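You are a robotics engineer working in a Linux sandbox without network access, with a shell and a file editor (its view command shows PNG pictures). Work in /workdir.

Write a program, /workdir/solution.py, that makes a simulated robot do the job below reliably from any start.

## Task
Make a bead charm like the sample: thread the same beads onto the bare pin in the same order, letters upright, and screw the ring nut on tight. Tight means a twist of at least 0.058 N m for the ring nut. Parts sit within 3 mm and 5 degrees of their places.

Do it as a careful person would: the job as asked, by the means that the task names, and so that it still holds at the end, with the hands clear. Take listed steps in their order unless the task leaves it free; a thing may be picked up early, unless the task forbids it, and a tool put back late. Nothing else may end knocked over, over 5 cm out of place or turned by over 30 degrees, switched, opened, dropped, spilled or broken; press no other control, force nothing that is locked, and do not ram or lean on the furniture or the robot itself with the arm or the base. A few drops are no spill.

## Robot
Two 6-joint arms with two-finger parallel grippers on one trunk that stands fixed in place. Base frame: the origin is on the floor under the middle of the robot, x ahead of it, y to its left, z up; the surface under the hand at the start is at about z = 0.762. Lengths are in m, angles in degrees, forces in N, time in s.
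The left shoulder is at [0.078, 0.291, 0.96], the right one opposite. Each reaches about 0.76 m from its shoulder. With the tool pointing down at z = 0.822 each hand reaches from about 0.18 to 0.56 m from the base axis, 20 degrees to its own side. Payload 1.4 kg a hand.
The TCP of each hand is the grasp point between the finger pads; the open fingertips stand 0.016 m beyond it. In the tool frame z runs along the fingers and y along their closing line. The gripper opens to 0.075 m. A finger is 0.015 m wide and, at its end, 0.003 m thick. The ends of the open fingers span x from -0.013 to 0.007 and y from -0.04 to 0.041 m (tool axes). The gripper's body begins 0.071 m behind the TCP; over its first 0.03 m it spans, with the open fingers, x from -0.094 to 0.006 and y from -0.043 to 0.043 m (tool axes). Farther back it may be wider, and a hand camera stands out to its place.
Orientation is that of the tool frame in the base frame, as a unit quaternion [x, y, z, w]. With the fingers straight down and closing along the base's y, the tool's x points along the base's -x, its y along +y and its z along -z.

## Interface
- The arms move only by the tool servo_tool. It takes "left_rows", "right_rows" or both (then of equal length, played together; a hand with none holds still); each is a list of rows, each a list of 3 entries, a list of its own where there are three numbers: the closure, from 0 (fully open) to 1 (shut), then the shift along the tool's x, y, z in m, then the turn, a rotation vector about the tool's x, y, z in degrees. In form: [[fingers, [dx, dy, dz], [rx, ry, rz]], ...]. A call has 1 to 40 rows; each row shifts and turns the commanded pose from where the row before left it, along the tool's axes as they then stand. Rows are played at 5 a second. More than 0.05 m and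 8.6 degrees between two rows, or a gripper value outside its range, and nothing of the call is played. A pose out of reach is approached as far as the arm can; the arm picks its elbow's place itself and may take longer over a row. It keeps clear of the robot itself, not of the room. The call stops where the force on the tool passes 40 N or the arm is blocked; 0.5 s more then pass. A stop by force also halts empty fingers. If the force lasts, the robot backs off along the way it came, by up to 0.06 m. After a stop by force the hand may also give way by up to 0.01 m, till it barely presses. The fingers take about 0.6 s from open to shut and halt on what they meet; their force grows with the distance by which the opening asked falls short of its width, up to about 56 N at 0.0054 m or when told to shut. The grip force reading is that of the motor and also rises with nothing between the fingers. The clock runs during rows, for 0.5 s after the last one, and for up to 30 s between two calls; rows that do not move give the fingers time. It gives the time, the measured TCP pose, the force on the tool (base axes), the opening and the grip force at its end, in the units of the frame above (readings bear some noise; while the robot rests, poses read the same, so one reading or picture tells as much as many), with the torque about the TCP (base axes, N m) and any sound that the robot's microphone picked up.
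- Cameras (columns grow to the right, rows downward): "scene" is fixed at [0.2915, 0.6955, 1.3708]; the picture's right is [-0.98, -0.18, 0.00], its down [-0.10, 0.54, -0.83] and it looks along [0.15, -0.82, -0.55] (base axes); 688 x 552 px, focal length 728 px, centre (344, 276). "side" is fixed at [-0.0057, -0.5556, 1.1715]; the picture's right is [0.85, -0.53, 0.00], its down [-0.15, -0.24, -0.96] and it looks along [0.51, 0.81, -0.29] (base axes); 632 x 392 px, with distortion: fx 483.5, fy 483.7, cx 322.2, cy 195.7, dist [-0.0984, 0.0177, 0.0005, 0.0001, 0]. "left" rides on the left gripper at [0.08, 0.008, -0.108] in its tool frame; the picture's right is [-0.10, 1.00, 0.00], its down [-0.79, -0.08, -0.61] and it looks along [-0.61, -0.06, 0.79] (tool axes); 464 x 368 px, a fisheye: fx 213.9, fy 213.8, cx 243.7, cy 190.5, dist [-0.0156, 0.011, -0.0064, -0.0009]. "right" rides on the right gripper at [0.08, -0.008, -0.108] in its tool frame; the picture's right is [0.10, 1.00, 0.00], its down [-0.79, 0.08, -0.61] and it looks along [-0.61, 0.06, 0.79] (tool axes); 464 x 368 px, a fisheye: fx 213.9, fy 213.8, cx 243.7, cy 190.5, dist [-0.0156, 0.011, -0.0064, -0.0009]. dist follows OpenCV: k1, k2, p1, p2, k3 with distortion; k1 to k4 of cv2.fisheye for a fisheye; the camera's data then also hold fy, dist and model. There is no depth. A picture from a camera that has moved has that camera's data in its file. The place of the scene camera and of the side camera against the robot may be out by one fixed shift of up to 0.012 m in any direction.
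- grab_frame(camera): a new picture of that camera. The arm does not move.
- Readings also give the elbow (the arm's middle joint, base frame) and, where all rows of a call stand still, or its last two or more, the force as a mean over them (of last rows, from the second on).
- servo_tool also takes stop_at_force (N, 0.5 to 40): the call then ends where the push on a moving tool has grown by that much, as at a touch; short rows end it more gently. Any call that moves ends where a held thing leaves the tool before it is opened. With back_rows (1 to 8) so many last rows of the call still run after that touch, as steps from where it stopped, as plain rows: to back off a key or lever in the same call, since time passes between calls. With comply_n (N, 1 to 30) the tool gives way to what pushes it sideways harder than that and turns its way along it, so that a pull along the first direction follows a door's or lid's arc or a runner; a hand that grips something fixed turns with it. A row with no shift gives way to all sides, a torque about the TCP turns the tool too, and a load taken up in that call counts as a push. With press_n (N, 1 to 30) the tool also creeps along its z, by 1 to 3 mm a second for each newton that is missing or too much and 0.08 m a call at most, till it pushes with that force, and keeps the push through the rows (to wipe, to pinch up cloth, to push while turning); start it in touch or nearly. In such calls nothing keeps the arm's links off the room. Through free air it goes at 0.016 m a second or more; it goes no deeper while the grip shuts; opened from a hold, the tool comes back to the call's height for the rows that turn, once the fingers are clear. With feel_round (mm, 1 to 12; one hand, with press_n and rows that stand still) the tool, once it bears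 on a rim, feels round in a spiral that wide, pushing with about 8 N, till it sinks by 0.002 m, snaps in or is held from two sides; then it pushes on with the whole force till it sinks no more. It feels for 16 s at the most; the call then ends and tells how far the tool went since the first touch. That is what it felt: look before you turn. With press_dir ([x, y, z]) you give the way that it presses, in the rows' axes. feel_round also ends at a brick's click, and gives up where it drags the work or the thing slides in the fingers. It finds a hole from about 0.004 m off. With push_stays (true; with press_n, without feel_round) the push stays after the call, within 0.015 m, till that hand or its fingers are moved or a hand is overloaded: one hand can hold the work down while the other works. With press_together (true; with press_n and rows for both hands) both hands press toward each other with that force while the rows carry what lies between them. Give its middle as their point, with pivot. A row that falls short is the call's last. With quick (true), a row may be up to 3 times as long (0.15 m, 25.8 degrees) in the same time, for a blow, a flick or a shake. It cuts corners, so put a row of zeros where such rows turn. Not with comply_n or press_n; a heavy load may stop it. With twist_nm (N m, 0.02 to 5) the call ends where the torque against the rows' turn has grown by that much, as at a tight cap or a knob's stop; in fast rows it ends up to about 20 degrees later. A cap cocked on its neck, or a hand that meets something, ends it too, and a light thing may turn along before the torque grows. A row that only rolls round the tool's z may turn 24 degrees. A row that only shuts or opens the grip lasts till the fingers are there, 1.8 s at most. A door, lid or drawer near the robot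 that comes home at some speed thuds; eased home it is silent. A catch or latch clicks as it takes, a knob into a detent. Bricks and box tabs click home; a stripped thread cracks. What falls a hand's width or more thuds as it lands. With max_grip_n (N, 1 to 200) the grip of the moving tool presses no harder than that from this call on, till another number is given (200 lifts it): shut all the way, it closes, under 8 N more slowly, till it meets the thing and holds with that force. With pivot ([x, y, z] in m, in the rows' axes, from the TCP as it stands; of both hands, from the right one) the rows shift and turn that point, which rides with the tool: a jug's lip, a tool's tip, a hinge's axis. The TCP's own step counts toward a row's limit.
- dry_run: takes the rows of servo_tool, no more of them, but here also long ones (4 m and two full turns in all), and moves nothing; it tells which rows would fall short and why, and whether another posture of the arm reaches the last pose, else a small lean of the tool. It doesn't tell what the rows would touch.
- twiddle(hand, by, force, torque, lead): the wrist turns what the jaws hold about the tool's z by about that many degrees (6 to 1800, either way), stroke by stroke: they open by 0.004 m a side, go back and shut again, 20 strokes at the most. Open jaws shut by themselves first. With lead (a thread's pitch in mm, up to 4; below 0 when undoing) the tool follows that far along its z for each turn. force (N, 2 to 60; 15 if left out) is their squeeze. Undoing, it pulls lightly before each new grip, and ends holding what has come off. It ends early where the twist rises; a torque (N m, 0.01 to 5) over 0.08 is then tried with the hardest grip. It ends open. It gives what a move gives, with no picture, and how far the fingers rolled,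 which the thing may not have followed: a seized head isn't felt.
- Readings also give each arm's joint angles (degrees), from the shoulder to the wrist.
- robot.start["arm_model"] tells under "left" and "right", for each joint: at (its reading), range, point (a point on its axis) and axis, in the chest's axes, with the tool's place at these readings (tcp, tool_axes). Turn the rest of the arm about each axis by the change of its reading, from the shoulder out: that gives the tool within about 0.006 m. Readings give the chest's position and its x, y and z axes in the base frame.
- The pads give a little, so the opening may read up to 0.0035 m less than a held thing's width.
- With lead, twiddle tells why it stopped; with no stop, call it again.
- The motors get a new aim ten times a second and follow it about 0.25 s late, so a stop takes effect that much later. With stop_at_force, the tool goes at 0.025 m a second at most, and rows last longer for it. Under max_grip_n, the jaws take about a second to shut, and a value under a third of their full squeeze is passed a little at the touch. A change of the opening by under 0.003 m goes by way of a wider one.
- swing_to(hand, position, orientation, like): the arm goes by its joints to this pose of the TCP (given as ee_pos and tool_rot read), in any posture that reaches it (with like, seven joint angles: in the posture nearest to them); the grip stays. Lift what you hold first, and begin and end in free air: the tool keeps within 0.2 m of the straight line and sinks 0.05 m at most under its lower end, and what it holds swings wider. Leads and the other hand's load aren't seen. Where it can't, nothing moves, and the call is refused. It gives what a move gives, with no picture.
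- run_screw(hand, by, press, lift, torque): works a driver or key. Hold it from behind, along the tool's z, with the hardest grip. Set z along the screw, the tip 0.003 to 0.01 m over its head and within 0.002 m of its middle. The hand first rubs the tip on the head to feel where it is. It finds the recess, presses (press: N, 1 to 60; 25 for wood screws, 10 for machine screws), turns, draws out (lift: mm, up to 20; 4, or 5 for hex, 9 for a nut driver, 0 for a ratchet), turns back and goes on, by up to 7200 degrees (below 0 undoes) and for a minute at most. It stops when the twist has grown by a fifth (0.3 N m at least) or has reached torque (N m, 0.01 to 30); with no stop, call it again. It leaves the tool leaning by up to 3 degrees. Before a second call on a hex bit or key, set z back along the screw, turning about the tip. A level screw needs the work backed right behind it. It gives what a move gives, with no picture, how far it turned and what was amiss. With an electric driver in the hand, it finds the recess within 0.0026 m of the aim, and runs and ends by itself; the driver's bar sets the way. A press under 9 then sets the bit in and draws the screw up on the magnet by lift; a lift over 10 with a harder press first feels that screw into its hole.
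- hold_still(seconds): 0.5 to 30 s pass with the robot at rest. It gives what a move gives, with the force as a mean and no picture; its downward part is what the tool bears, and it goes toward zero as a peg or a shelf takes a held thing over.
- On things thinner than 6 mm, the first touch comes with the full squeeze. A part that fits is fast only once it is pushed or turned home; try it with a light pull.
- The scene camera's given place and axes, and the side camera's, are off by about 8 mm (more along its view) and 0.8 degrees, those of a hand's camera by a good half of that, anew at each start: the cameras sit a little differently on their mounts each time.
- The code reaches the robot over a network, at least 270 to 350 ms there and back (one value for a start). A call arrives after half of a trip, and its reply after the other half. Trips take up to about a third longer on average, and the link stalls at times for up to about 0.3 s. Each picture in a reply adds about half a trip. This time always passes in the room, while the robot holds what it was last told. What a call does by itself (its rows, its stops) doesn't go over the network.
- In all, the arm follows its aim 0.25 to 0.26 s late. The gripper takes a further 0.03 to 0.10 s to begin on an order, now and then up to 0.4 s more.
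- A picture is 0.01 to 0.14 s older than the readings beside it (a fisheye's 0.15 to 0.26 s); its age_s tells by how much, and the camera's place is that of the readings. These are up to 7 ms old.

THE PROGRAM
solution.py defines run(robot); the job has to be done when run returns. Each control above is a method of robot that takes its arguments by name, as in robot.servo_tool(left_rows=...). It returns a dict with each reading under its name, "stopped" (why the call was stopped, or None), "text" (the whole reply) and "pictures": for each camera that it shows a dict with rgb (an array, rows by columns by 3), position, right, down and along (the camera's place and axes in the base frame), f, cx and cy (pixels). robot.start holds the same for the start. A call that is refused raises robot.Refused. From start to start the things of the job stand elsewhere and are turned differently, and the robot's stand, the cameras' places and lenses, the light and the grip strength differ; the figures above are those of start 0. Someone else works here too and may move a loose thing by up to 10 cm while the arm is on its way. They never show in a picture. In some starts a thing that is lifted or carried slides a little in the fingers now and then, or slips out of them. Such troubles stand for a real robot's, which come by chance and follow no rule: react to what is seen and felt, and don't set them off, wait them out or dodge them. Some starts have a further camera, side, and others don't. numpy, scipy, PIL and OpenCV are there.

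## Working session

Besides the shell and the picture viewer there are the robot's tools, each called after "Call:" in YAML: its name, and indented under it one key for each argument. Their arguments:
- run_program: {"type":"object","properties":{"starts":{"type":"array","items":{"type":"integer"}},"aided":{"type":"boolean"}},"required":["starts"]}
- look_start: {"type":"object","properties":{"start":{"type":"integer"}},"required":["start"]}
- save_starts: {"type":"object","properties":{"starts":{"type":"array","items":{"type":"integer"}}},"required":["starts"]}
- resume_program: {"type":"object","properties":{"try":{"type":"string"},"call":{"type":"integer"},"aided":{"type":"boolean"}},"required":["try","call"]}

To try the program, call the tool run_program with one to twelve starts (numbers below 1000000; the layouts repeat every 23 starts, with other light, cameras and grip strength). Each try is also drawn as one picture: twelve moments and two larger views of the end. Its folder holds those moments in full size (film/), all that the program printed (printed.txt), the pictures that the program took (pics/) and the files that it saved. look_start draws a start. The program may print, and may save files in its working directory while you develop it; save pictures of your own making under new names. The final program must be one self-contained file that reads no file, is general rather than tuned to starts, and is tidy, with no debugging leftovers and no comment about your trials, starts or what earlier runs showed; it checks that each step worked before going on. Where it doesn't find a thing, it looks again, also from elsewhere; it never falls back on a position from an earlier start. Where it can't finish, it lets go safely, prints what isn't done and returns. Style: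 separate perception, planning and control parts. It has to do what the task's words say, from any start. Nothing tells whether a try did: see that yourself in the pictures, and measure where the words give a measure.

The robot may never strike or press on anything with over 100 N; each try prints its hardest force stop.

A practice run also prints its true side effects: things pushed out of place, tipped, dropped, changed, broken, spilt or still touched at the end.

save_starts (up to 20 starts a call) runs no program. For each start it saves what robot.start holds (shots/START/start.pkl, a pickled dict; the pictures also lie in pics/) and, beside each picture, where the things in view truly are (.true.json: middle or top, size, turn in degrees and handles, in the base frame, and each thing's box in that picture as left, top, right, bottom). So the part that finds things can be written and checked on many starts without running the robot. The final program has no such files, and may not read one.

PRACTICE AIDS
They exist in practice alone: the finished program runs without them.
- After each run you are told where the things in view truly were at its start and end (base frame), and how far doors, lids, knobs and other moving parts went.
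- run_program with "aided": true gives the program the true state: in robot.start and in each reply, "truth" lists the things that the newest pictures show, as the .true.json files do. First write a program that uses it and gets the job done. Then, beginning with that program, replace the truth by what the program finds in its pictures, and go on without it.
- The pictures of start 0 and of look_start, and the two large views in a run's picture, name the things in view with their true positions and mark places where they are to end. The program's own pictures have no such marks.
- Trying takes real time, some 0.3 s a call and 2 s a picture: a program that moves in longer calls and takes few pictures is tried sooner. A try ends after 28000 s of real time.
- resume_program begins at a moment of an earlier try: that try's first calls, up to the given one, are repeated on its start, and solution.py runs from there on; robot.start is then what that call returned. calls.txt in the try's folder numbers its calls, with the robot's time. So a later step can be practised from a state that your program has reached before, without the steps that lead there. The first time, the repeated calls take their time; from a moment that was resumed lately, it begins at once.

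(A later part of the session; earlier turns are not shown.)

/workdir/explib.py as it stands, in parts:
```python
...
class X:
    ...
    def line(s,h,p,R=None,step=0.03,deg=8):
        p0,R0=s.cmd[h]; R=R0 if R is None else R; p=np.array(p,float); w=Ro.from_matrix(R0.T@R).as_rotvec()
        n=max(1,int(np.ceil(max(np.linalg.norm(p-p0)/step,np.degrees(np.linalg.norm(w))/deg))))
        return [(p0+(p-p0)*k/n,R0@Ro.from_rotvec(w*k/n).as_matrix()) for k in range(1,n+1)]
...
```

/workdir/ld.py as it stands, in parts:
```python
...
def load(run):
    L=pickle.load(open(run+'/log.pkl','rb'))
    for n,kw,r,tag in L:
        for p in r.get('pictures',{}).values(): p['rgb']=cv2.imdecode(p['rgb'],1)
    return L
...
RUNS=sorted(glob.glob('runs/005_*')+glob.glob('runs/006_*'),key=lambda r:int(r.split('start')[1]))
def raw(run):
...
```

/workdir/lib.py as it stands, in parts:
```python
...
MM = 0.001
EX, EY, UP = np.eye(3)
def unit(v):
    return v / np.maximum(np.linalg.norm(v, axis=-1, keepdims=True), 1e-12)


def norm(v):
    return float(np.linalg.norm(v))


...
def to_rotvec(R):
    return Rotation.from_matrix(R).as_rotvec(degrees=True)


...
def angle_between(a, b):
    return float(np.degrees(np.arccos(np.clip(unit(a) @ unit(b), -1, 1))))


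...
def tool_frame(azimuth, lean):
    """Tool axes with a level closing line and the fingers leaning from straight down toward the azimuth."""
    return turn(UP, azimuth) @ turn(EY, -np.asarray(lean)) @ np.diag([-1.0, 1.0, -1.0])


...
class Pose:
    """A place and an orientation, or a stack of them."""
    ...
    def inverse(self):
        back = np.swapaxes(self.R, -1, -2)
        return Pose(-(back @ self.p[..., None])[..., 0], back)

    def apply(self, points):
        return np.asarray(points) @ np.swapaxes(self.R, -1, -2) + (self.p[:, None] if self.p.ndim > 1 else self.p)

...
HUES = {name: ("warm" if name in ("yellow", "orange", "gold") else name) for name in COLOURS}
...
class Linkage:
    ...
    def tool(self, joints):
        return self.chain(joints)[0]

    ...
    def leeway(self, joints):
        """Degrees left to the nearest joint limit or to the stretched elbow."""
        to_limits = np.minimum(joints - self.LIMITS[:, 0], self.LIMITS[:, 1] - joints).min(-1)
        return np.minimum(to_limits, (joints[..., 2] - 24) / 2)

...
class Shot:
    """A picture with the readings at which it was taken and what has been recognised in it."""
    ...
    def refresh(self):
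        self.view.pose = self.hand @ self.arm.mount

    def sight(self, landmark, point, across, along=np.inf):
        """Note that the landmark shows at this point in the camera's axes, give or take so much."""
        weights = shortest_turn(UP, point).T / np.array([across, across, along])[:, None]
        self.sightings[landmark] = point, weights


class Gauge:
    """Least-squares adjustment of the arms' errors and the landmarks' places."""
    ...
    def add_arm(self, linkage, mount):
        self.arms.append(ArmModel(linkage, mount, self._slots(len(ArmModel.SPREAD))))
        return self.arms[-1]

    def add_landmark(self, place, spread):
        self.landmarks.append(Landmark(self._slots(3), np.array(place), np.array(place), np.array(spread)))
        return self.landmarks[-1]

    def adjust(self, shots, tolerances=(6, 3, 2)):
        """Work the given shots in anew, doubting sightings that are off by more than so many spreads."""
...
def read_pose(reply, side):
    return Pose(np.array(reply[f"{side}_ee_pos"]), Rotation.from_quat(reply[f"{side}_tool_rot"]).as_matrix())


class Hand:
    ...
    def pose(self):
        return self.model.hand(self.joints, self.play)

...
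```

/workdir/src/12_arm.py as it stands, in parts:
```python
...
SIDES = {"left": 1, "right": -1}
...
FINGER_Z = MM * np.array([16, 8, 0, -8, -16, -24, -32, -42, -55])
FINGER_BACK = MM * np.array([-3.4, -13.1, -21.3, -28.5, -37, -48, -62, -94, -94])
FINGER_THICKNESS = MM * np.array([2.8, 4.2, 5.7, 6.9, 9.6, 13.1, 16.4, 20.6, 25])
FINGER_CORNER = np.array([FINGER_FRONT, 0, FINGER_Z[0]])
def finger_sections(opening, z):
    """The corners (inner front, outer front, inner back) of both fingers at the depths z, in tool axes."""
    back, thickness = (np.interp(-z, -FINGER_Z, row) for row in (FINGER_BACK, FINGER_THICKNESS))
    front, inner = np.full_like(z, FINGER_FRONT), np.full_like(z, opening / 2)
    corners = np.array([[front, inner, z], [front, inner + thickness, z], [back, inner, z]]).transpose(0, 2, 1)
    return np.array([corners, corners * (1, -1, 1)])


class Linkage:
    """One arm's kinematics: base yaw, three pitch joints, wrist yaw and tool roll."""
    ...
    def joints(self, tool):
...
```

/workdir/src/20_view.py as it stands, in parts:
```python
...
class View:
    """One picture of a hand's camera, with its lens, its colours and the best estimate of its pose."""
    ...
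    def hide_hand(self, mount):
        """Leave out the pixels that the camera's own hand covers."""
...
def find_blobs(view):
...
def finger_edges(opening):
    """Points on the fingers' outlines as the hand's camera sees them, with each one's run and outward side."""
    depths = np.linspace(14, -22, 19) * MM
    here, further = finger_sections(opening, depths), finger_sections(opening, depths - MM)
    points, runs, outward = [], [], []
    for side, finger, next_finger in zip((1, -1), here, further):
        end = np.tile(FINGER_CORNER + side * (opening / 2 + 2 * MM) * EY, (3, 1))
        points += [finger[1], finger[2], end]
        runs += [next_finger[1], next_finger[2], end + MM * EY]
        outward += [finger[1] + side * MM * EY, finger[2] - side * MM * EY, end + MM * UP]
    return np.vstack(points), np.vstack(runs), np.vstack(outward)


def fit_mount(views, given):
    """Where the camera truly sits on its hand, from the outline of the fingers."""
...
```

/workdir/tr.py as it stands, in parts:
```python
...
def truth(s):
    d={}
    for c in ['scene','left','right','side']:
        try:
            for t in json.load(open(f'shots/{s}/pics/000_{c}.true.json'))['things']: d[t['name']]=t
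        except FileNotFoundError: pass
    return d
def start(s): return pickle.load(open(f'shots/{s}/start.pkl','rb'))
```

```bash
cd /workdir && cat src/40_plan.py src/50_control.py dev/log.py dev/e3.py ld.py mk.sh build.sh tr.py
```

```text
# ======================================================================================
# Planning
# ======================================================================================

def hand_balls(opening):
    """Balls that fill the hand, as rows of x, y, z and radius in tool axes; the finger ends come first."""
    balls = []
    for z, count in ((14, 3), (10, 3), (5, 4), (-1, 4), (-8, 4), (-17, 4), (-28, 4), (-42, 5)):
        back, thickness = (np.interp(-z * MM, -FINGER_Z, row) for row in (FINGER_BACK, FINGER_THICKNESS))
        radius = thickness / 2 + 0.4 * MM
        balls += [(x, side * (opening + thickness) / 2, z * MM, radius) for side in (1, -1)
                  for x in np.linspace(FINGER_FRONT - radius, back + radius, count)]
    body = [(x, y, -76, 26) for x in (-70, -44, -18) for y in (-28, 0, 28)]
    body += [(-44, 0, z, 33) for z in (-115, -145, -175)] + [(-90, 0, -175, 32), (80, 0, -108, 25)]
    body += [(x, 0, -112, 13) for x in (0, 20, 40, 58)]
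    return np.vstack([balls, MM * np.array(body)])


FINGER_END_BALLS = 28


class Obstacles:
    """Everything standing on the table: upright posts, and slabs of any outline."""

    def __init__(self, posts, slabs):
        self.posts = np.array(posts, np.float32).reshape(-1, 4)
        self.slabs = slabs

    def gaps(self, centres, radii):
        """The least gap from a set of balls to the posts and to each slab."""
        centres = centres.astype(np.float32)
        x, y, z = (centres[..., k, None] for k in range(3))
        beside = np.hypot(x - self.posts[:, 0], y - self.posts[:, 1]) - self.posts[:, 2]
        distances = [self._distance(beside, z - self.posts[:, 3]).min(-1)]
        distances += [self._distance(sample(outline, chart_cells(centres)), z[..., 0] - top) for outline, top in self.slabs]
        return np.stack([(distance - radii).min(-1) for distance in distances], -1)

    @staticmethod
    def _distance(beside, above):
        return np.hypot(np.maximum(beside, 0), np.maximum(above, 0)) + np.minimum(np.maximum(beside, above), 0)

    def arm_gaps(self, arm, joints, opening, load=None):
        """Gaps of the finger ends, and of the rest of the arm with its load, for a stack of joint readings."""
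        hand, pivots, _ = arm.chain(joints)
        balls = hand_balls(opening)
        if load is not None:
            balls = np.vstack([balls, load])
        links = [pivots[:, 4], pivots[:, 3]] + [pivots[:, 3] + share * (pivots[:, 2] - pivots[:, 3]) for share in (0.2, 0.4, 0.6)]
        centres = np.concatenate([hand.apply(balls[:, :3]), np.stack(links, 1)], axis=1)
        radii = np.r_[balls[:, 3], [42 * MM] * len(links)]
        ends, rest = np.s_[:FINGER_END_BALLS], np.s_[FINGER_END_BALLS:]
        above_table = (centres[:, rest, 2] - radii[rest]).min(1) - TABLE_Z
        return self.gaps(centres[:, ends], radii[ends]), np.c_[self.gaps(centres[:, rest], radii[rest]), above_table]


def shortfall(value, wanted):
    return np.maximum(1 - value / wanted, 0) ** 2


def plan_route(arm, obstacles, start, goal, opening, load=None):
    """Waypoints in joint readings that lead clear of everything from start to goal."""
    def detours(joints):
        pose = arm.hand(joints)
        azimuth, high = heading(np.cross(pose.R[:, 1], UP)), np.r_[pose.p[:2], max(pose.p[2], CRUISE_Z)]
        poses = [pose.shifted(lift * UP) for lift in (0.05, 0.12)] + [pose.shifted(0.03 * UP - 0.08 * pose.axis)]
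        poses += [Pose(high, R) for R in (pose.R, tool_frame(azimuth, 35), tool_frame(joints[0], 55))]
        poses += [Pose(np.r_[(arm.linkage.base + out * level(joints[0]))[:2], z], tool_frame(joints[0], lean))
                  for out, z, lean in ((0.22, CRUISE_Z, 15), (0.35, CRUISE_Z + 0.04, 40))]
        return [joints] + [q for q in map(arm.joints, poses) if arm.linkage.leeway(q) > 2]

    ends = arm.hand(np.array([start, goal])).p

    def cost(a, b):
        span = np.abs(b - a).max()
        path = np.linspace(a, b, int(span / 2.5) + 2)
        gaps = np.hstack(obstacles.arm_gaps(arm, path, opening, load)).min(1)
        from_ends = np.linalg.norm(arm.hand(path).p[:, None] - ends, axis=-1).min(1)
        return span / 100 + 30 * shortfall(gaps, np.minimum(0.004 + 0.3 * from_ends, 0.025)).max() if span else 0.0

    direct = cost(start, goal)
    if direct < np.abs(goal - start).max() / 100 + 0.1:
        return [goal]
    firsts = sorted(((cost(start, q), q) for q in detours(start)), key=lambda pair: pair[0])
    lasts = sorted(((cost(q, goal), q) for q in detours(goal)), key=lambda pair: pair[0])
    best, route = direct, [goal]
    for (to_first, first), (from_last, last) in product(firsts, lasts):
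        if to_first + from_last + np.abs(last - first).max() / 100 < best:
            total = to_first + cost(first, last) + from_last
            if total < best:
                best, route = total, [first, last, goal]
    return route


def pinch_point(lean, height):
    """The middle of the pads at so much above their lowest corner, in the axes of a leaning tool."""
    R = tool_frame(0, lean)
    outline = (np.c_[np.r_[FINGER_FRONT, FINGER_FRONT, FINGER_BACK[:5]], np.zeros(7), np.r_[-0.03, FINGER_Z[0], FINGER_Z[:5]]]) @ R.T
    lowest = np.argmin(outline[:, 2])
    z = outline[lowest, 2] + height
    near, far = outline[:lowest + 1][::-1], outline[lowest:]
    return np.array([(np.interp(z, near[:, 2], near[:, 0]) + np.interp(z, far[:, 2], far[:, 0])) / 2, 0, z]) @ R


# ======================================================================================
# Control
# ======================================================================================

def read_pose(reply, side):
    return Pose(np.array(reply[f"{side}_ee_pos"]), Rotation.from_quat(reply[f"{side}_tool_rot"]).as_matrix())


class Hand:
    """Moves one hand to true poses, making up for the arm's errors and for the friction in its joints."""
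    FRICTION = np.array([0.15, 0.65, 0.6, 0.65, 0.4, 0.15])
    ROW_SHIFT, ROW_TURN, CALL_ROWS = 0.04, 7.0, 38

    def __init__(self, robot, side, gauge):
        self.robot, self.side, self.gauge = robot, side, gauge
        start = robot.start
        self.linkage = Linkage(np.array(start["chest position"]) + (0.06, 0.3 * SIDES[side], 0))
        camera = View(start["pictures"][side], FULL_OPENING).pose
        self.model = gauge.add_arm(self.linkage, read_pose(start, side).inverse() @ camera)
        self.reply = start
        self.joints = self.linkage.joints(read_pose(start, side))
        self.lead = np.zeros(6)
        self.play = np.zeros(6)
        self.closure = 0.0

    @property
    def pose(self):
        return self.model.hand(self.joints, self.play)

    @property
    def opening(self):
        return self.reply[f"{self.side}_opening"]

    def _note(self, reply, commanded):
        """Take in a reply; `lead` is how far each joint's command stands ahead of it."""
        joints = self.linkage.joints(read_pose(reply, self.side))
        self.play = self.play * np.exp(-(joints - self.joints) ** 2 / 15 ** 2)
        self.reply, self.joints = reply, joints
        self.lead = np.clip(commanded - joints, -self.FRICTION, self.FRICTION)

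    def _rows(self, commands):
        poses = self.linkage.tool(commands)
        steps = poses[:-1].inverse() @ poses[1:]
        return [[self.closure, shift.tolist(), rotation.tolist()] for shift, rotation in zip(steps.p, to_rotvec(steps.R))]

    def follow(self, path, speed=1.0, **options):
        """Run through a dense path of joint readings; gives why it stopped early, or None."""
        path = np.vstack([self.joints, path])
        poses = self.linkage.tool(path)
        steps = poses[:-1].inverse() @ poses[1:]
        rows = np.maximum(np.linalg.norm(steps.p, axis=1) / self.ROW_SHIFT,
                          np.linalg.norm(to_rotvec(steps.R), axis=1) / self.ROW_TURN) / speed
        along = np.r_[0, np.cumsum(rows + 1e-9)]
        ramp = [share for share in (0.15, 0.5) if along[-1] > 4 * share]
        shares = np.r_[ramp[1:], np.ones(max(int(np.ceil(along[-1] - sum(ramp + ramp[1:]))), 1)), ramp[::-1]]
        marks = np.r_[0, np.cumsum(shares)] * along[-1] / shares.sum()
        aims = np.column_stack([np.interp(marks, along, column) for column in path.T])
        leads = [self.lead]
        for change in np.diff(aims, axis=0):
            leads.append(np.clip(leads[-1] + np.sign(change) * np.maximum(np.abs(change) - 0.04, 0) * 12,
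                                 -self.FRICTION, self.FRICTION))
        commands = aims + leads
        for first in range(0, len(commands) - 1, self.CALL_ROWS):
            chunk = commands[first:first + self.CALL_ROWS + 1]
            reply = self.robot.servo_tool(**{f"{self.side}_rows": self._rows(chunk)}, **options)
            self._note(reply, chunk[-1])
            if reply["stopped"]:
                return reply["stopped"]
        return None

    def travel(self, waypoints, **options):
        """Go through waypoints given as joint readings."""
        corners = np.vstack([self.joints, waypoints])
        return self.follow(np.vstack([np.linspace(a, b, 20)[1:] for a, b in zip(corners, corners[1:])]), **options)

    def move(self, target, **options):
        """Take the hand to a true pose along a straight line."""
        line = self.pose.toward(target, np.linspace(0, 1, 12)[1:])
        return self.follow(self.model.joints(line, self.play), **options)

    def set_fingers(self, opening, rows=1, **options):
        self.closure = float(np.clip(1 - opening / FULL_OPENING, 0, 1))
        reply = self.robot.servo_tool(**{f"{self.side}_rows": [[self.closure, [0, 0, 0], [0, 0, 0]]] * rows}, **options)
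        self._note(reply, self.joints + self.lead)

    def shoot(self):
        view = View(self.robot.grab_frame(camera=self.side)["pictures"][self.side], self.opening)
        shot = Shot(self.model, view, self.joints, play=self.play)
        shot.refresh()
        return shot




import pickle as _pickle
np.set_printoptions(precision=4, suppress=True, linewidth=170)
class Tap:
    """records every call"""
    def __init__(s, robot):
        s._r = robot; s.start = robot.start; s.Refused = robot.Refused; s.log = [('start', {}, robot.start, '')]; s.tag = ''
        s.truth = {t['name']: t for t in robot.start.get('truth', [])}
    def __getattr__(s, name):
        f = getattr(s._r, name)
        def call(**kw):
            r = f(**kw); s.log.append((name, kw, r, s.tag))
            for t in r.get('truth', []) or []: s.truth[t['name']] = t
            return r
        return call
    def save(s):
        out = []
        for n, kw, r, tag in s.log:
            r = dict(r); r['pictures'] = {c: dict(p, rgb=cv2.imencode('.png', np.asarray(p['rgb']))[1]) for c, p in r.get('pictures', {}).items()}
            out.append((n, kw, r, tag))
        _pickle.dump(out, open('log.pkl', 'wb'))

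SURVEY = [(0.30, 0.28, -10, 10, 75), (0.30, 0.10, -20, 14, 30), (0.42, 0.08, -5, 35, 75), (0.38, 0.15, 30, 32, 10),
          (0.46, 0.30, -5, 35, 50), (0.44, 0.28, -65, 35, 75)]
def run(robot):
    robot = Tap(robot)
    try: go(robot)
    finally: robot.save()
def go(robot):
    g = Gauge(); H = {s: Hand(robot, s, g) for s in SIDES}
    def park(h): return h.model.joints(Pose(np.array([0.28, 0.32 * SIDES[h.side], CRUISE_Z]), tool_frame(0, 15)))
    for h in H.values():
        p = h.pose
        if p.p[2] < 1.0: h.move(Pose(np.r_[p.p[:2], CRUISE_Z], tool_frame(h.joints[0], 32)))
    for h in H.values(): h.travel([park(h)])
    robot.tag = 'survey'
    for s, h in H.items():
        for x, y, az, lean, op in SURVEY:
            q = h.model.joints(Pose(np.array([x, y * SIDES[s], CRUISE_Z]), tool_frame(az * SIDES[s], lean)))
            h.closure = 1 - op / 75; r = h.travel([q]); h.shoot()
            print(s, 'lee %.0f' % h.linkage.leeway(q), (q - h.joints).round(2), r)
        h.closure = 0; h.travel([park(h)])
    T = robot.truth
    posts = []; print(sorted(T))
    if 'charm pin' not in T: return
    for n, t in T.items():
        c = t['centre']
        if n == 'sample charm': posts += [(c[0], c[1], 0.05, 0.79), (c[0], c[1], 0.015, 0.975)]
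        elif n == 'charm pin': posts += [(c[0], c[1], 0.04, 0.787), (c[0], c[1], 0.004, 0.94)]
        elif n.endswith('bead') or n == 'ring nut': posts += [(c[0], c[1], 0.013, t['foot_top_z'][1])]
    P = chart_points(0); b = T['charm pin']['centre']
    ob = Obstacles(posts, [(distance_to((P[..., 1] > b[1] + 0.31) & (P[..., 0] < b[0] + 0.1)), 0.82)])
    if 'sample charm' not in T: ob.slabs.append((distance_to((P[..., 1] < b[1] - 0.08) & (P[..., 0] > b[0] - 0.03)), 0.98))
    for s, h in H.items():
        for n, t in sorted(T.items(), key=lambda nt: nt[1]['centre'][1] * -SIDES[s]):
            c = np.array(t['centre'])
            if not (n.endswith('bead') or n == 'ring nut') or n[:3] in ('red', 'blu') or (c[1] > 0.02) != (s == 'left'): continue
            az, lean = [a.ravel() for a in np.meshgrid(np.arange(-100, 101, 10), np.arange(20, 61, 5))]
            q = h.model.joints(Pose(np.tile(c + (0, 0, 0.055), (len(az), 1)), tool_frame(az, lean)))
            gaps = np.hstack(ob.arm_gaps(h.model, q, 0.05)).min(1)
            cost = 30 * shortfall(gaps, 0.03) + 30 * shortfall(h.linkage.leeway(q), 5) + ((lean - 35) / 15) ** 2 + ((az - q[:, 0]) / 50) ** 2
            k = np.argmin(cost)
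            if gaps[k] < 0.015: print('skip', n, gaps[k]); continue
            robot.tag = 'look ' + n; h.closure = 1 - 50 / 75
            r = h.travel(plan_route(h.model, ob, h.joints, q[k], 0.05)); h.shoot()
            print(s, n, az[k], lean[k], 'gap %.3f' % gaps[k], (q[k] - h.joints).round(2), r)
        robot.tag = 'tip'
        for az, lean in ((0, 40), (-45 * SIDES[s], 33)):
            q = h.model.joints(Pose(np.array(T['charm pin']['centre']) + (0, 0, 0.13), tool_frame(az, lean)))
            if h.linkage.leeway(q) > 2:
                h.closure = 1 - 22 / 75; r = h.travel(plan_route(h.model, ob, h.joints, q, 0.03)); h.shoot(); print('tip', (q - h.joints).round(2), r)
        if s == 'right' and 'sample charm' in T:
            robot.tag = 'sample'; c = np.array(T['sample charm']['centre']); az = heading(c - h.linkage.base)
            q = h.model.joints(Pose(np.r_[(c - 0.10 * level(az))[:2], 1.0], tool_frame(az, 40)))
            h.closure = 0; r = h.travel(plan_route(h.model, ob, h.joints, q, 0.075)); h.shoot(); print('sample', h.linkage.leeway(q), r)
        h.travel(plan_route(h.model, ob, h.joints, park(h), 0.05))
import pickle,cv2,numpy as np
def load(run):
    L=pickle.load(open(run+'/log.pkl','rb'))
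    for n,kw,r,tag in L:
        for p in r.get('pictures',{}).values(): p['rgb']=cv2.imdecode(p['rgb'],1)
    return L
import glob
from lib import *
np.set_printoptions(precision=2,suppress=True,linewidth=170)
RUNS=sorted(glob.glob('runs/005_*')+glob.glob('runs/006_*'),key=lambda r:int(r.split('start')[1]))
def raw(run):
    "start reply, [(side, picture, last reply, tag, truth)]"
    L=load(run); last=L[0][2]; out=[]; T={t['name']:t for t in last.get('truth',[])}
    for n,kw,r,tag in L[1:]:
        if 'left_ee_pos' in r: last=r
        for t in r.get('truth',[]) or []: T[t['name']]=t
        for c,p in r.get('pictures',{}).items(): out.append((c,p,last,tag,dict(T)))
    return L[0][2],out
cd /workdir; cat src/*.py > lib.py; cat lib.py dev/log.py dev/$1.py > solution.py
cd /workdir; cat src/*.py > lib.py
import json,pickle,numpy as np
def truth(s):
    d={}
    for c in ['scene','left','right','side']:
        try:
            for t in json.load(open(f'shots/{s}/pics/000_{c}.true.json'))['things']: d[t['name']]=t
        except FileNotFoundError: pass
    return d
def start(s): return pickle.load(open(f'shots/{s}/start.pkl','rb'))
```

```bash
cd /workdir && cat an10.py; cat mont.py; cat fake.py; ls runs; ls runs/006_start1 runs/006_start1/film | head -40; python3 -c "
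import tr, json
T=tr.truth(0)
for k,v in T.items(): print(json.dumps(v))
"
```

```text
from ld import *
import lib
D=[];G={}
for run in RUNS:
    st,P=raw(run)
    for s in SIDES:
        V=[View(p,r[s+'_opening']) for c,p,r,tag,T in P if c==s and tag in('survey','tip')]
        G[run,s]=read_pose(st,s).inverse()@View(st['pictures'][s],0).pose
        D.append((run,s,V,fit_mount(V,G[run,s])))
zs=np.array([16,8,0,-8,-16,-24.])
m=np.r_[lib.FINGER_BACK[:6]*1e3,lib.FINGER_THICKNESS[:6]*1e3,2,0,0,0]; m0=m.copy()
def model(m,op):
    z=np.linspace(14,-22,19); out=[]
    for sg in (1,-1):
        out+=[np.c_[6+0*z,sg*(op*500+np.interp(-z,-zs,m[6:12])),z],np.c_[np.interp(-z,-zs,m[:6]),sg*(op*500+m[13]+m[14]*(16-z)/40),z],np.tile([6,sg*(op*500+m[12]),16+m[15]],(3,1))]
    return np.vstack(out)*MM
def cam(g,e): return Pose(g.p+e[:3]*MM,from_rotvec(e[3:])@g.R)
E=np.array([np.r_[(M.p-G[r,s].p)*1e3,to_rotvec(M.R@G[r,s].R.T)] for r,s,V,M in D]); print(E.mean(0),E.std(0))
for it in range(5):
    N=len(m)+E.size; H=np.zeros((N,N)); g=np.zeros(N); allr=[]
    for k,(run,s,V,M) in enumerate(D):
        for v in V:
            c=cam(G[run,s],E[k]); p0,pr,po=(v.project(x,c) for x in finger_edges(v.opening)); n=unit(pr-p0)[:,::-1]*(1,-1); n*=np.sign(((po-p0)*n).sum(1))[:,None]
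            X,w=find_dark_edges(v,v.project(model(m,v.opening),c),n,2); w=w*(w>.4)
            f=lambda m,e:((v.project(model(m,v.opening),cam(G[run,s],e))-X)*n).sum(1)*w
            r=f(m,E[k]); W=1/(1+(r/.4)**2)/.3**2; allr.append(r)
            J=np.array([(f(m+1e-2*a,E[k])-r)/1e-2 for a in np.eye(len(m))]+[(f(m,E[k]+1e-2*a)-r)/1e-2 for a in np.eye(6)]).T
            idx=np.r_[np.arange(len(m)),len(m)+6*k+np.arange(6)]; H[np.ix_(idx,idx)]+=J.T@(J*W[:,None]); g[idx]+=J.T@(W*r)
    pr=np.r_[np.full(len(m),1/5**2),np.tile([1/16]*3+[1/0.3**2]*3,len(D))]; pr[15]=1e6; pr[13:15]=1e6; pr[7]=1e6; H+=np.diag(pr); g+=pr*np.r_[m-m0,E.ravel()]
    dx=-np.linalg.solve(H,g); m+=dx[:len(m)]; E+=dx[len(m):].reshape(-1,6)
    print(np.median(np.abs(allr)),m)
print(E.mean(0),E.std(0)); print(np.mean(allr,0))
import sys, cv2, numpy as np
def mont(ims, cols, out=None):
    h=max(i.shape[0] for i in ims); w=max(i.shape[1] for i in ims)
    rows=(len(ims)+cols-1)//cols
    M=np.zeros((rows*h,cols*w,3),np.uint8)
    for k,i in enumerate(ims):
        M[(k//cols)*h:(k//cols)*h+i.shape[0],(k%cols)*w:(k%cols)*w+i.shape[1]]=i
    if out: cv2.imwrite(out,M)
    return M
"""kinematic stand-in for the robot: checks that a program runs"""
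import sys,time,numpy as np
from scipy.spatial.transform import Rotation as Ro
from tr import *
class Fake:
    class Refused(Exception): pass
    def __init__(s,n):
        s.start=start(n); s.start['truth']=list(truth(n).values()); s.r=dict(s.start); s.n=0; s.rows=0
    def servo_tool(s,left_rows=None,right_rows=None,**kw):
        s.r=dict(s.r,stopped=None,pictures={}); s.n+=1
        for h,rows in (('left',left_rows),('right',right_rows)):
            if not rows: continue
            assert len(rows)<=40; s.rows+=len(rows)
            p=np.array(s.r[h+'_ee_pos']);R=Ro.from_quat(s.r[h+'_tool_rot'])
            for g,d,w in rows:
                assert np.linalg.norm(d)<=.05 and np.linalg.norm(w)<=8.6,(d,w)
                p=p+R.apply(d);R=R*Ro.from_rotvec(w,degrees=True)
            s.r[h+'_ee_pos']=p;s.r[h+'_tool_rot']=R.as_quat();s.r[h+'_opening']=.075*(1-g)
        return s.r
    def grab_frame(s,camera): return dict(pictures={camera:s.start['pictures'][camera]})
if __name__=='__main__':
    import solution
    f=Fake(int(sys.argv[1])); t=time.time(); solution.run(f); print(f.n,f.rows,time.time()-t)
003_start0
004_start4
005_start15
005_start4
006_start1
006_start11
006_start12
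006_start13
006_start17
006_start19
006_start21
006_start22
006_start3
006_start5
006_start8
006_start9
runs/006_start1:
calls.txt
film
film.png
log.pkl
pics
printed.txt
solution.py

runs/006_start1/film:
00_0s.png
01_6s.png
02_17s.png
03_25s.png
04_37s.png
05_44s.png
06_55s.png
07_64s.png
08_77s.png
09_83s.png
10_97s.png
11_97s.png
{"name": "black disc bead", "centre": [0.441, -0.086, 0.768], "size": [0.026, 0.025, 0.012], "yaw": 158.0, "tilt": 0, "foot_top_z": [0.762, 0.774], "box": [402, 330, 420, 344]}
{"name": "teal barrel bead", "centre": [0.426, 0.196, 0.779], "size": [0.019, 0.018, 0.022], "yaw": 16.0, "tilt": 0, "foot_top_z": [0.768, 0.79], "box": [303, 259, 313, 272]}
{"name": "green letter bead", "centre": [0.432, -0.027, 0.771], "size": [0.018, 0.018, 0.018], "yaw": -45.0, "tilt": 0, "foot_top_z": [0.762, 0.78], "box": [375, 312, 388, 327]}
{"name": "yellow letter bead", "centre": [0.352, 0.063, 0.771], "size": [0.018, 0.018, 0.018], "yaw": 57.0, "tilt": 0, "foot_top_z": [0.762, 0.78], "box": [304, 301, 315, 315]}
{"name": "orange letter bead", "centre": [0.64, 0.189, 0.771], "size": [0.018, 0.018, 0.018], "yaw": -10.0, "tilt": 0, "foot_top_z": [0.762, 0.78], "box": [390, 242, 401, 254]}
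{"name": "pink letter bead", "centre": [0.53, 0.083, 0.771], "size": [0.018, 0.018, 0.018], "yaw": -170.0, "tilt": 0, "foot_top_z": [0.762, 0.78], "box": [381, 272, 394, 285]}
{"name": "white disc bead", "centre": [0.391, 0.107, 0.768], "size": [0.026, 0.025, 0.012], "yaw": 108.0, "tilt": 0, "foot_top_z": [0.762, 0.774], "box": [308, 288, 323, 299]}
{"name": "purple round bead", "centre": [0.576, 0.02, 0.771], "size": [0.022, 0.021, 0.019], "yaw": 86.0, "tilt": 0, "foot_top_z": [0.762, 0.781], "box": [422, 280, 435, 292]}
{"name": "ring nut", "centre": [0.51, 0.013, 0.779], "size": [0.023, 0.016, 0.035], "yaw": 27.0, "tilt": 0, "foot_top_z": [0.762, 0.797], "box": [398, 283, 407, 303]}
{"name": "yellow disc bead", "centre": [0.328, 0.185, 0.774], "size": [0.026, 0.025, 0.012], "yaw": -91.0, "tilt": 0, "foot_top_z": [0.768, 0.78]}
{"name": "red round bead", "centre": [0.384, 0.24, 0.777], "size": [0.022, 0.021, 0.019], "yaw": -92.0, "tilt": 0, "foot_top_z": [0.768, 0.787], "box": [273, 257, 284, 268]}
{"name": "charm pin", "centre": [0.46, 0.055, 0.855], "size": [0.018, 0.021, 0.162], "yaw": -90.0, "tilt": 0, "foot_top_z": [0.774, 0.936], "box": [360, 203, 371, 290]}
{"name": "bead board", "centre": [0.411, 0.239, 0.765], "size": [0.17, 0.225, 0.006], "yaw": -91.0, "tilt": 0, "foot_top_z": [0.762, 0.768], "box": [268, 241, 360, 294]}
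{"name": "white letter bead", "centre": [0.439, 0.294, 0.777], "size": [0.018, 0.018, 0.018], "yaw": -83.0, "tilt": 0, "foot_top_z": [0.768, 0.786], "box": [285, 242, 296, 254]}
{"name": "blue barrel bead", "centre": [0.494, 0.238, 0.779], "size": [0.019, 0.018, 0.022], "yaw": -100.0, "tilt": 0, "foot_top_z": [0.768, 0.79], "box": [321, 244, 331, 257]}
{"name": "sample charm", "centre": [0.593, -0.102, 0.866], "size": [0.08, 0.06, 0.209], "yaw": -101.0, "tilt": 0, "foot_top_z": [0.762, 0.971], "box": [458, 196, 521, 333]}
```

View /workdir/start0/pics/000_scene.png

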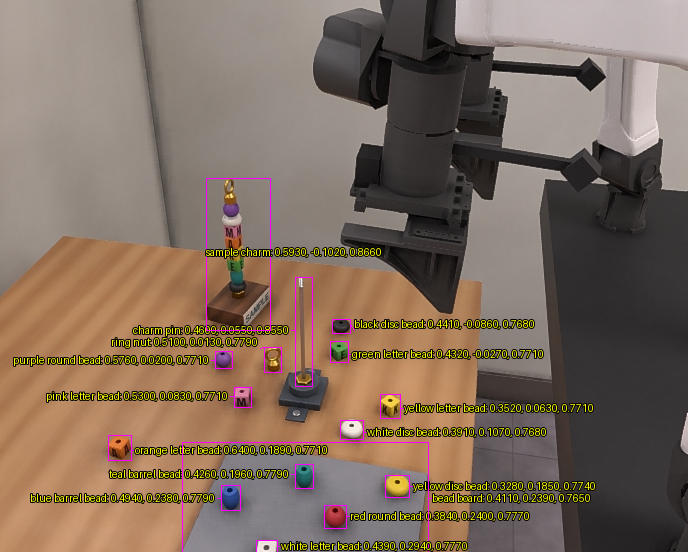

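```bash
cd /workdir && sed -e 's/pr\[15\]=1e6; pr\[13:15\]=1e6; pr\[7\]=1e6/pr[15]=1e6; pr[:3]=1e1; pr[7]=1e6/' -e 's/range(5)/range(9)/' an10.py > an11.py && time python3 an11.py 2>&1 | tail -8
```

```text
0.10783866987276386 [ -4.01 -13.78 -21.95 -28.59 -35.66 -42.62   3.03   4.2    5.78   7.09   9.9   13.42  23.59  -0.28   1.91  -0.  ]
0.10031324502252353 [ -3.21 -13.13 -21.3  -27.82 -34.38 -40.97   2.9    4.2    5.74   7.     9.8   13.28   6.32  -0.27   1.96  -0.  ]
0.09428155647504513 [ -3.12 -12.92 -21.15 -27.66 -34.37 -41.09   2.86   4.2    5.7    6.96   9.71  13.2    2.44  -0.26   1.91  -0.  ]
0.10541857832234505 [ -2.92 -12.66 -20.94 -27.41 -34.04 -40.7    2.8    4.2    5.67   6.93   9.61  13.13   0.69  -0.25   1.88   0.  ]
[-0.38 -0.01  1.16 -0.05  0.07  0.09] [4.   2.57 4.22 0.25 0.33 0.23]
[ 0.02  0.   -0.04 -0.06 -0.02  0.   -0.    0.04 -0.01 -0.05 -0.1  -0.15  0.15  0.18  0.04 -0.13 -0.08 -0.04  0.    0.09  0.07  0.04  0.03 -0.05 -0.11 -0.12 -0.03 -0.05
 -0.04 -0.05 -0.06 -0.06 -0.06 -0.04 -0.02 -0.03 -0.01 -0.02 -0.2  -0.2  -0.2  -0.01 -0.02 -0.04 -0.05 -0.01  0.    0.03  0.05 -0.01 -0.04 -0.09 -0.15  0.16  0.17  0.06
 -0.11 -0.07 -0.01  0.03  0.07  0.05  0.06  0.02 -0.05 -0.14 -0.12 -0.06 -0.03 -0.04 -0.06 -0.04 -0.05 -0.02 -0.04 -0.02  0.    0.    0.04 -0.2  -0.2  -0.2 ]
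real	0m31.845s
user	0m26.653s
sys	0m5.287s
```

```bash
cd /workdir && python3 - <<'E'
import re
p='src/12_arm.py'; s=open(p).read()
s=s.replace("FINGER_BACK = MM * np.array([-3.4, -13.1, -21.3, -28.5, -37, -48, -62, -94, -94])","FINGER_BACK = MM * np.array([-3.1, -12.9, -21.1, -27.6, -34.3, -41, -62, -94, -94])")
s=s.replace("FINGER_THICKNESS = MM * np.array([2.8, 4.2, 5.7, 6.9, 9.6, 13.1, 16.4, 20.6, 25])","FINGER_THICKNESS = MM * np.array([2.85, 4.2, 5.7, 6.95, 9.7, 13.2, 16.4, 20.6, 25])")
s=s.replace("""    corners = np.array([[front, inner, z], [front, inner + thickness, z], [back, inner, z]]).transpose(0, 2, 1)""","""    recess = 0.0475 * (10.5 * MM - z)
    corners = np.array([[front, inner, z], [front, inner + thickness, z], [back, inner + recess, z]]).transpose(0, 2, 1)""")
open(p,'w').write(s)
p='src/20_view.py'; s=open(p).read()
s=s.replace("side * (opening / 2 + 2 * MM) * EY","side * (opening / 2 + 1.5 * MM) * EY")
open(p,'w').write(s)
E
sh build.sh
cat > an12.py <<'E'
from ld import *
import time
def calibrate_truth(g,shots,T):
    marks={}
    for n,t in T.items():
        if n.endswith('bead') or n=='ring nut':
            marks[n]=(g.add_landmark(t['centre'],[.5*MM]*3),HUES[n.split()[0] if n!='ring nut' else 'gold'])
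    for gate in (8,4,2,1):
        for sh in shots:
            sh.sightings={}
            for n,(m,hue) in marks.items():
                v=sh.view.pose.inverse().apply(m.place); d=norm(v)
                c=[(angle_between(b.ray,v),k) for k,b in enumerate(sh.blobs) if b.hue==hue and .008<b.spread*d<.03]
                if c and min(c)[0]<gate: sh.sight(m,sh.blobs[min(c)[1]].ray*d,1*MM)
        g.adjust(shots,(gate*4,gate*2))
    return marks
if __name__=='__main__':
  for run in RUNS:
    st,P=raw(run); g=Gauge(); shots=[]; t0=time.time()
    for s in SIDES:
        link=Linkage(np.array(st['chest position'])+(0.06,0.3*SIDES[s],0))
        given=read_pose(st,s).inverse()@View(st['pictures'][s],0).pose
        S=[(View(p,r[s+'_opening']),r) for c,p,r,tag,T in P if c==s and tag=='survey']
        arm=g.add_arm(link,fit_mount([v for v,r in S],given))
        for v,r in S:
            v.hide_hand(arm.mount); sh=Shot(arm,v,link.joints(read_pose(r,s)),find_blobs(v)); sh.refresh(); shots.append(sh)
    g.shots=shots; T=[T for c,p,r,tag,T in P if tag=='survey'][-1]; t1=time.time()
    calibrate_truth(g,shots,T)
    res=np.array([np.linalg.norm(np.cross(sh.view.pose.inverse().apply(m.place),unit(pt))) for sh in shots for m,(pt,w) in sh.sightings.items()])*1e3
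    print(run,len(res),np.median(res).round(2),np.percentile(res,90).round(2),'%.1f %.1f'%(t1-t0,time.time()-t1),g.arms[0].errors[:12])
E
python3 an12.py
```

```text
runs/006_start1 117 0.33 0.93 3.3 0.3 [ 0.29  0.98 -0.59  1.86  0.73 -0.66  0.    0.02 -0.03  0.34  0.15 -0.  ]
runs/006_start3 106 0.4 0.84 2.0 0.2 [-0.4   0.44 -0.74  0.89 -1.41 -1.54  0.    0.05 -0.04  0.4   0.3   0.  ]
runs/005_start4 99 0.48 0.95 1.8 0.3 [ 0.28 -0.85 -0.14 -0.64  1.53  3.5   0.    0.07  0.12  0.38  0.34  0.  ]
runs/006_start5 113 0.35 0.83 1.8 0.3 [ 0.02  1.45 -1.08  1.85  0.69  3.6   0.    0.04 -0.08  0.51  0.2   0.  ]
runs/006_start8 124 0.37 0.97 1.8 0.3 [-0.2  -0.09 -0.3   0.36  0.7   5.16  0.    0.06  0.03  0.24  0.28 -0.  ]
runs/006_start9 114 0.41 1.09 2.2 0.3 [-0.88  0.49 -0.74  0.03 -1.97  0.85  0.    0.04 -0.02  0.55  0.23  0.  ]
runs/006_start11 119 0.38 0.83 2.1 0.3 [ 0.42  1.96 -0.93  2.74  0.41 -0.76  0.    0.01 -0.11  0.41  0.13 -0.  ]
runs/006_start12 111 0.49 1.09 2.0 0.3 [ 0.07 -1.17  0.09 -0.68  0.57 -1.23  0.    0.1  -0.01  0.25  0.33  0.  ]
runs/006_start13 121 0.55 1.49 2.2 0.3 [ 0.43 -2.11  0.85 -1.88  1.61 -0.67  0.    0.07  0.15  0.13  0.43  0.  ]
runs/005_start15 101 0.52 1.03 2.2 0.3 [-1.2  -3.5   0.7  -3.58 -1.51  0.1   0.    0.17  0.13  0.17  0.47 -0.  ]
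runs/006_start17 113 0.5 1.22 1.8 0.3 [-0.09 -1.35  0.58 -0.32 -0.11 -3.2   0.    0.1   0.05  0.13  0.29 -0.  ]
runs/006_start19 114 0.48 1.37 2.0 0.3 [ 0.47  0.25 -0.56  0.06  2.09  3.42  0.    0.06 -0.04  0.41  0.31 -0.  ]
runs/006_start21 122 0.41 0.92 2.0 0.3 [-0.86 -2.92  1.03 -3.24 -0.51  0.07  0.    0.11  0.06  0.08  0.46 -0.  ]
runs/006_start22 111 0.45 0.93 1.9 0.3 [ 0.75 -1.45 -0.2  -1.24  2.37 -1.14  0.    0.16  0.02  0.22  0.27 -0.  ]
```

```bash
cd /workdir && grep -h -i -m3 -A6 "dry" runs/003_start0/printed.txt runs/004_start4/printed.txt | cut -c1-400 | head -30; grep -n "dry_run" e1.py e2.py explib.py | head; python3 - <<'E'
from ld import *
for run in RUNS:
    for n,kw,r,tag in load(run):
        if r.get('stopped') or 'body' in r.get('text',''):
            s='left' if 'left_rows' in kw else 'right'
            p=read_pose(r,s); print(run,tag,r['stopped'],s,p.p*1e3,p.apply([.08,0,-.108])*1e3, r['text'][:150].replace('\n','|'))
E
```

```text
runs/005_start4 look black disc bead None left [252.2 240.2 826.2] [131.17 280.55 868.48] t: 57.2|left_ee_pos: [0.2522, 0.2402, 0.8262]|left_tool_rot: [0.153, 0.941, -0.048, 0.298]|left_contact_force: [5.6, 0.3, -0.3]|left_torque: [-0.05, -
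runs/005_start15 look black disc bead None left [311.1 295.9 828.7] [181.86 297.45 865.55] t: 67.2|left_ee_pos: [0.3111, 0.2959, 0.8287]|left_tool_rot: [0.007, 0.947, 0.0, 0.322]|left_contact_force: [4.1, 1.1, -0.5]|left_torque: [-0.03, -0.0
```

View /workdir/runs/006_start1/film/11_97s.png

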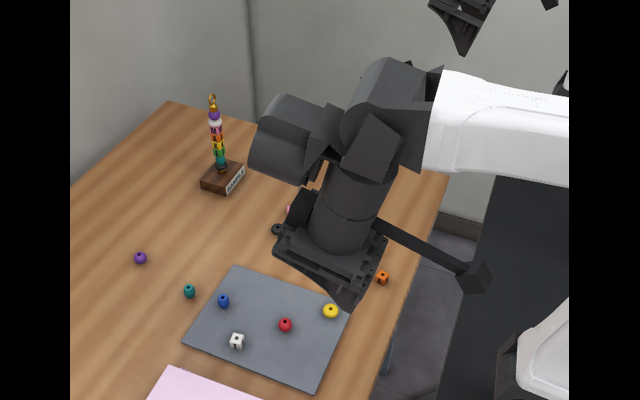

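```bash
cd /workdir && cat > dev/e4.py <<'E'

def run(robot):
    import pickle
    out=[]
    cur=read_pose(robot.start,'left'); link=Linkage(np.array(robot.start["chest position"]) + (0.06, 0.3, 0))
    rng=np.random.default_rng(0)
    while len(out)<500:
        p=np.array([rng.uniform(.2,.38),rng.uniform(-.1,.45),rng.uniform(.77,.86)]); az=rng.uniform(-100,70); lean=rng.uniform(0,55)
        T=Pose(p,tool_frame(az,lean)); q=link.joints(T)
        if link.leeway(q)<2 or norm(link.tool(q).p-p)>1e-4: continue
        A=Pose(np.r_[p[0]+.1,p[1],.98],T.R)
        a=cur.inverse()@A; b=A.inverse()@T
        r=robot.dry_run(left_rows=[[0.5,a.p.tolist(),to_rotvec(a.R).tolist()],[0.5,b.p.tolist(),to_rotvec(b.R).tolist()]])
        out.append((p,az,lean,{k:v for k,v in r.items() if k!='pictures'}))
    pickle.dump(out,open('dry.pkl','wb'))
E
sh mk.sh e4
```

```text
(no output)
```

Call:
run_program:
  starts: [4]
  aided: true

```text
start 4: the program ran to its end; ended at 167 s after 500 calls; force stops 0; side effects: none; picture: runs/007_start4/film.png
truly, at the start (base frame, m): black disc bead middle [0.244, 0.241, 0.768], turned -154.0 degrees; teal barrel bead middle [0.414, -0.049, 0.773], turned -107.0 degrees; green letter bead middle [0.474, 0.017, 0.771], turned 0.0 degrees; yellow letter bead middle [0.351, 0.083, 0.771], turned -16.0 degrees; orange letter bead middle [0.317, 0.342, 0.771], turned -51.0 degrees; pink letter bead middle [0.337, -0.004, 0.771], turned -170.0 degrees; white disc bead middle [0.434, 0.182, 0.774], turned -144.0 degrees; purple round bead middle [0.603, 0.199, 0.771], turned -102.0 degrees; ring nut middle [0.396, -0.114, 0.779], turned 124.0 degrees; red round bead middle [0.358, 0.23, 0.777], turned -91.0 degrees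; yellow disc bead middle [0.303, 0.175, 0.774], turned -90.0 degrees; bead board middle [0.385, 0.23, 0.765], turned -90.0 degrees; white letter bead middle [0.413, 0.285, 0.777], turned -82.0 degrees; blue barrel bead middle [0.468, 0.23, 0.779], turned -99.0 degrees; charm pin middle [0.41, 0.055, 0.855], turned -90.0 degrees; sample charm middle [0.61, -0.051, 0.866], turned -127.0 degrees
truly, at the end (base frame, m): black disc bead middle [0.244, 0.241, 0.768], turned -154.0 degrees; teal barrel bead middle [0.414, -0.049, 0.773], turned -107.0 degrees; green letter bead middle [0.474, 0.017, 0.771], turned 0.0 degrees; yellow letter bead middle [0.351, 0.083, 0.771], turned -16.0 degrees; orange letter bead middle [0.317, 0.342, 0.771], turned -51.0 degrees; pink letter bead middle [0.337, -0.004, 0.771], turned -170.0 degrees; white disc bead middle [0.434, 0.182, 0.774], turned -144.0 degrees; purple round bead middle [0.603, 0.199, 0.771], turned -102.0 degrees; ring nut middle [0.396, -0.114, 0.779], turned 124.0 degrees; red round bead middle [0.358, 0.23, 0.777], turned -91.0 degrees; yellow disc bead middle [0.303, 0.175, 0.774], turned -90.0 degrees; bead board middle [0.385, 0.23, 0.765], turned -90.0 degrees; white letter bead middle [0.413, 0.285, 0.777], turned -82.0 degrees; blue barrel bead middle [0.468, 0.23, 0.779], turned -99.0 degrees; charm pin middle [0.41, 0.055, 0.855], turned -90.0 degrees; sample charm middle [0.61, -0.051, 0.866], turned -127.0 degrees
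```

```bash
cd /workdir && python3 - <<'E'
import pickle,collections,re
from ld import *
D=pickle.load(open('runs/007_start4/dry.pkl','rb'))
print(D[0][3])
C=collections.Counter(re.sub(r'[-\d.]+','#',d[3]['text'])[:330] for d in D)
for k,v in C.most_common(6): print(v,k)
E
```

```text
{'stopped': None, 'text': 'every row is in reach', 'every row is in reach': '', 'truth': [{'name': 'black disc bead', 'centre': [0.244, 0.241, 0.768], 'size': [0.026, 0.025, 0.012], 'yaw': -154.0, 'tilt': 0, 'foot_top_z': [0.762, 0.774]}, {'name': 'teal barrel bead', 'centre': [0.414, -0.049, 0.773], 'size': [0.019, 0.018, 0.022], 'yaw': -107.0, 'tilt': 0, 'foot_top_z': [0.762, 0.784]}, {'name': 'green letter bead', 'centre': [0.474, 0.017, 0.771], 'size': [0.018, 0.018, 0.018], 'yaw': 0.0, 'tilt': 0, 'foot_top_z': [0.762, 0.78]}, {'name': 'yellow letter bead', 'centre': [0.351, 0.083, 0.771], 'size': [0.018, 0.018, 0.018], 'yaw': -16.0, 'tilt': 0, 'foot_top_z': [0.762, 0.78]}, {'name': 'orange letter bead', 'centre': [0.317, 0.342, 0.771], 'size': [0.018, 0.018, 0.018], 'yaw': -51.0, 'tilt': 0, 'foot_top_z': [0.762, 0.78]}, {'name': 'pink letter bead', 'centre': [0.337, -0.004, 0.771], 'size': [0.018, 0.018, 0.018], 'yaw': -170.0, 'tilt': 0, 'foot_top_z': [0.762, 0.78]}, {'name': 'white disc bead', 'centre': [0.434, 0.182, 0.774], 'size': [0.026, 0.025, 0.012], 'yaw': -144.0, 'tilt': 0, 'foot_top_z': [0.768, 0.78]}, {'name': 'purple round bead', 'centre': [0.603, 0.199, 0.771], 'size': [0.022, 0.021, 0.019], 'yaw': -102.0, 'tilt': 0, 'foot_top_z': [0.762, 0.781]}, {'name': 'ring nut', 'centre': [0.396, -0.114, 0.779], 'size': [0.023, 0.016, 0.035], 'yaw': 124.0, 'tilt': 0, 'foot_top_z': [0.762, 0.797]}, {'name': 'red round bead', 'centre': [0.358, 0.23, 0.777], 'size': [0.022, 0.021, 0.019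], 'yaw': -91.0, 'tilt': 0, 'foot_top_z': [0.768, 0.787]}, {'name': 'yellow disc bead', 'centre': [0.303, 0.175, 0.774], 'size': [0.026, 0.025, 0.012], 'yaw': -90.0, 'tilt': 0, 'foot_top_z': [0.768, 0.78]}, {'name': 'bead board', 'centre': [0.385, 0.23, 0.765], 'size': [0.17, 0.225, 0.006], 'yaw': -90.0, 'tilt': 0, 'foot_top_z': [0.762, 0.768]}, {'name': 'white letter bead', 'centre': [0.413, 0.285, 0.777], 'size': [0.018, 0.018, 0.018], 'yaw': -82.0, 'tilt': 0, 'foot_top_z': [0.768, 0.786]}, {'name': 'blue barrel bead', 'centre': [0.468, 0.23, 0.779], 'size': [0.019, 0.018, 0.022], 'yaw': -99.0, 'tilt': 0, 'foot_top_z': [0.768, 0.79]}, {'name': 'charm pin', 'centre': [0.41, 0.055, 0.855], 'size': [0.018, 0.021, 0.162], 'yaw': -90.0, 'tilt': 0, 'foot_top_z': [0.774, 0.936]}, {'name': 'sample charm', 'centre': [0.61, -0.051, 0.866], 'size': [0.08, 0.06, 0.209], 'yaw': -127.0, 'tilt': 0, 'foot_top_z': [0.762, 0.971]}]}
343 every row is in reach
89 left hand would fall short: row # (row #: the arm would meet the robot's body; short by # m and # degrees; no clear posture reaches the last pose from here; it does with the tool turned by [#, #, #] degrees about the base axes)
36 left hand would fall short: row # (row #: joint # at its end (# is at the shoulder); short by # m and # degrees; another posture of the arm reaches the last pose)
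19 left hand would fall short: row #, # (row #: joint # at its end (# is at the shoulder); short by # m and # degrees; another posture of the arm reaches the last pose)
10 left hand would fall short: row # (row #: the arm would meet the robot's body; short by # m and # degrees; no clear posture reaches the last pose from here)
2 left hand would fall short: row #, # (row #: joint # at its end (# is at the shoulder); short by # m and # degrees; no clear posture reaches the last pose from here; it does with the tool turned by [#, #, #] degrees about the base axes)
```

```bash
cd /workdir && python3 - <<'E'
import pickle,collections,re
from ld import *
D=pickle.load(open('runs/007_start4/dry.pkl','rb'))
im=np.full((500,1100,3),255,np.uint8)
link=Linkage(np.array([.06,.3,.96]))
for p,az,lean,r in D:
    T=Pose(p,tool_frame(az,lean)); c=T.apply([.08,0.008,-.108]); t=r['text']
    col=(0,0,255) if 'body' in t else (0,160,0) if 'every' in t else (255,0,0)
    if col==(255,0,0):
        if np.random.rand()<.15: print(p,round(az),round(lean),link.joints(T),t[28:90])
    cv2.circle(im,(int(c[0]*1200),int(500-(c[2]-.75)*2000)),3,col,-1)
    cv2.circle(im,(550+int(c[0]*1200),int(350-(c[1])*600)),3,col,-1)
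for x in (.1,.15,.2,.25): cv2.line(im,(int(x*1200),0),(int(x*1200),500),(200,200,200)); cv2.line(im,(550+int(x*1200),0),(550+int(x*1200),500),(200,200,200))
for z in (.8,.85,.9,.95): cv2.line(im,(0,int(500-(z-.75)*2000)),(540,int(500-(z-.75)*2000)),(200,200,200))
cv2.imwrite('v/a.png',im)
E
```

```text
[0.32 0.01 0.85] -38 6 [-47.39  34.62  87.4   52.25  -0.95  -9.41] row 1 (row 1: joint 4 at its end (1 is at the shoulder); short
[ 0.37 -0.02  0.86] 51 45 [ -56.26   54.91   56.86   85.14  -42.6  -114.18] row 1, 2 (row 1: joint 4 at its end (1 is at the shoulder); sh
[ 0.24 -0.06  0.82] -67 4 [-63.77  41.68  84.21  50.4    0.23   3.62] row 1 (row 1: joint 4 at its end (1 is at the shoulder); short
[ 0.35 -0.06  0.8 ] -72 21 [-49.66  41.59  88.58  30.37   7.79  20.98] row 1 (row 1: joint 4 at its end (1 is at the shoulder); short
[ 0.31 -0.04  0.82] 29 29 [-60.07  39.19  88.16  52.02 -29.47 -88.74] row 1 (row 1: joint 4 at its end (1 is at the shoulder); short
[ 0.37 -0.07  0.84] -62 19 [-49.64  44.89  73.74  43.27   3.88  11.69] row 1, 2 (row 1: joint 4 at its end (1 is at the shoulder); sh
[ 0.26 -0.06  0.82] -42 9 [-60.85  39.43  88.73  43.19  -2.95 -18.7 ] row 1 (row 1: joint 4 at its end (1 is at the shoulder); short
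[ 0.25 -0.05  0.8 ] 50 2 [ -55.55   35.    100.31   45.09   -1.5  -105.08] row 1 (row 1: joint 4 at its end (1 is at the shoulder); short
```

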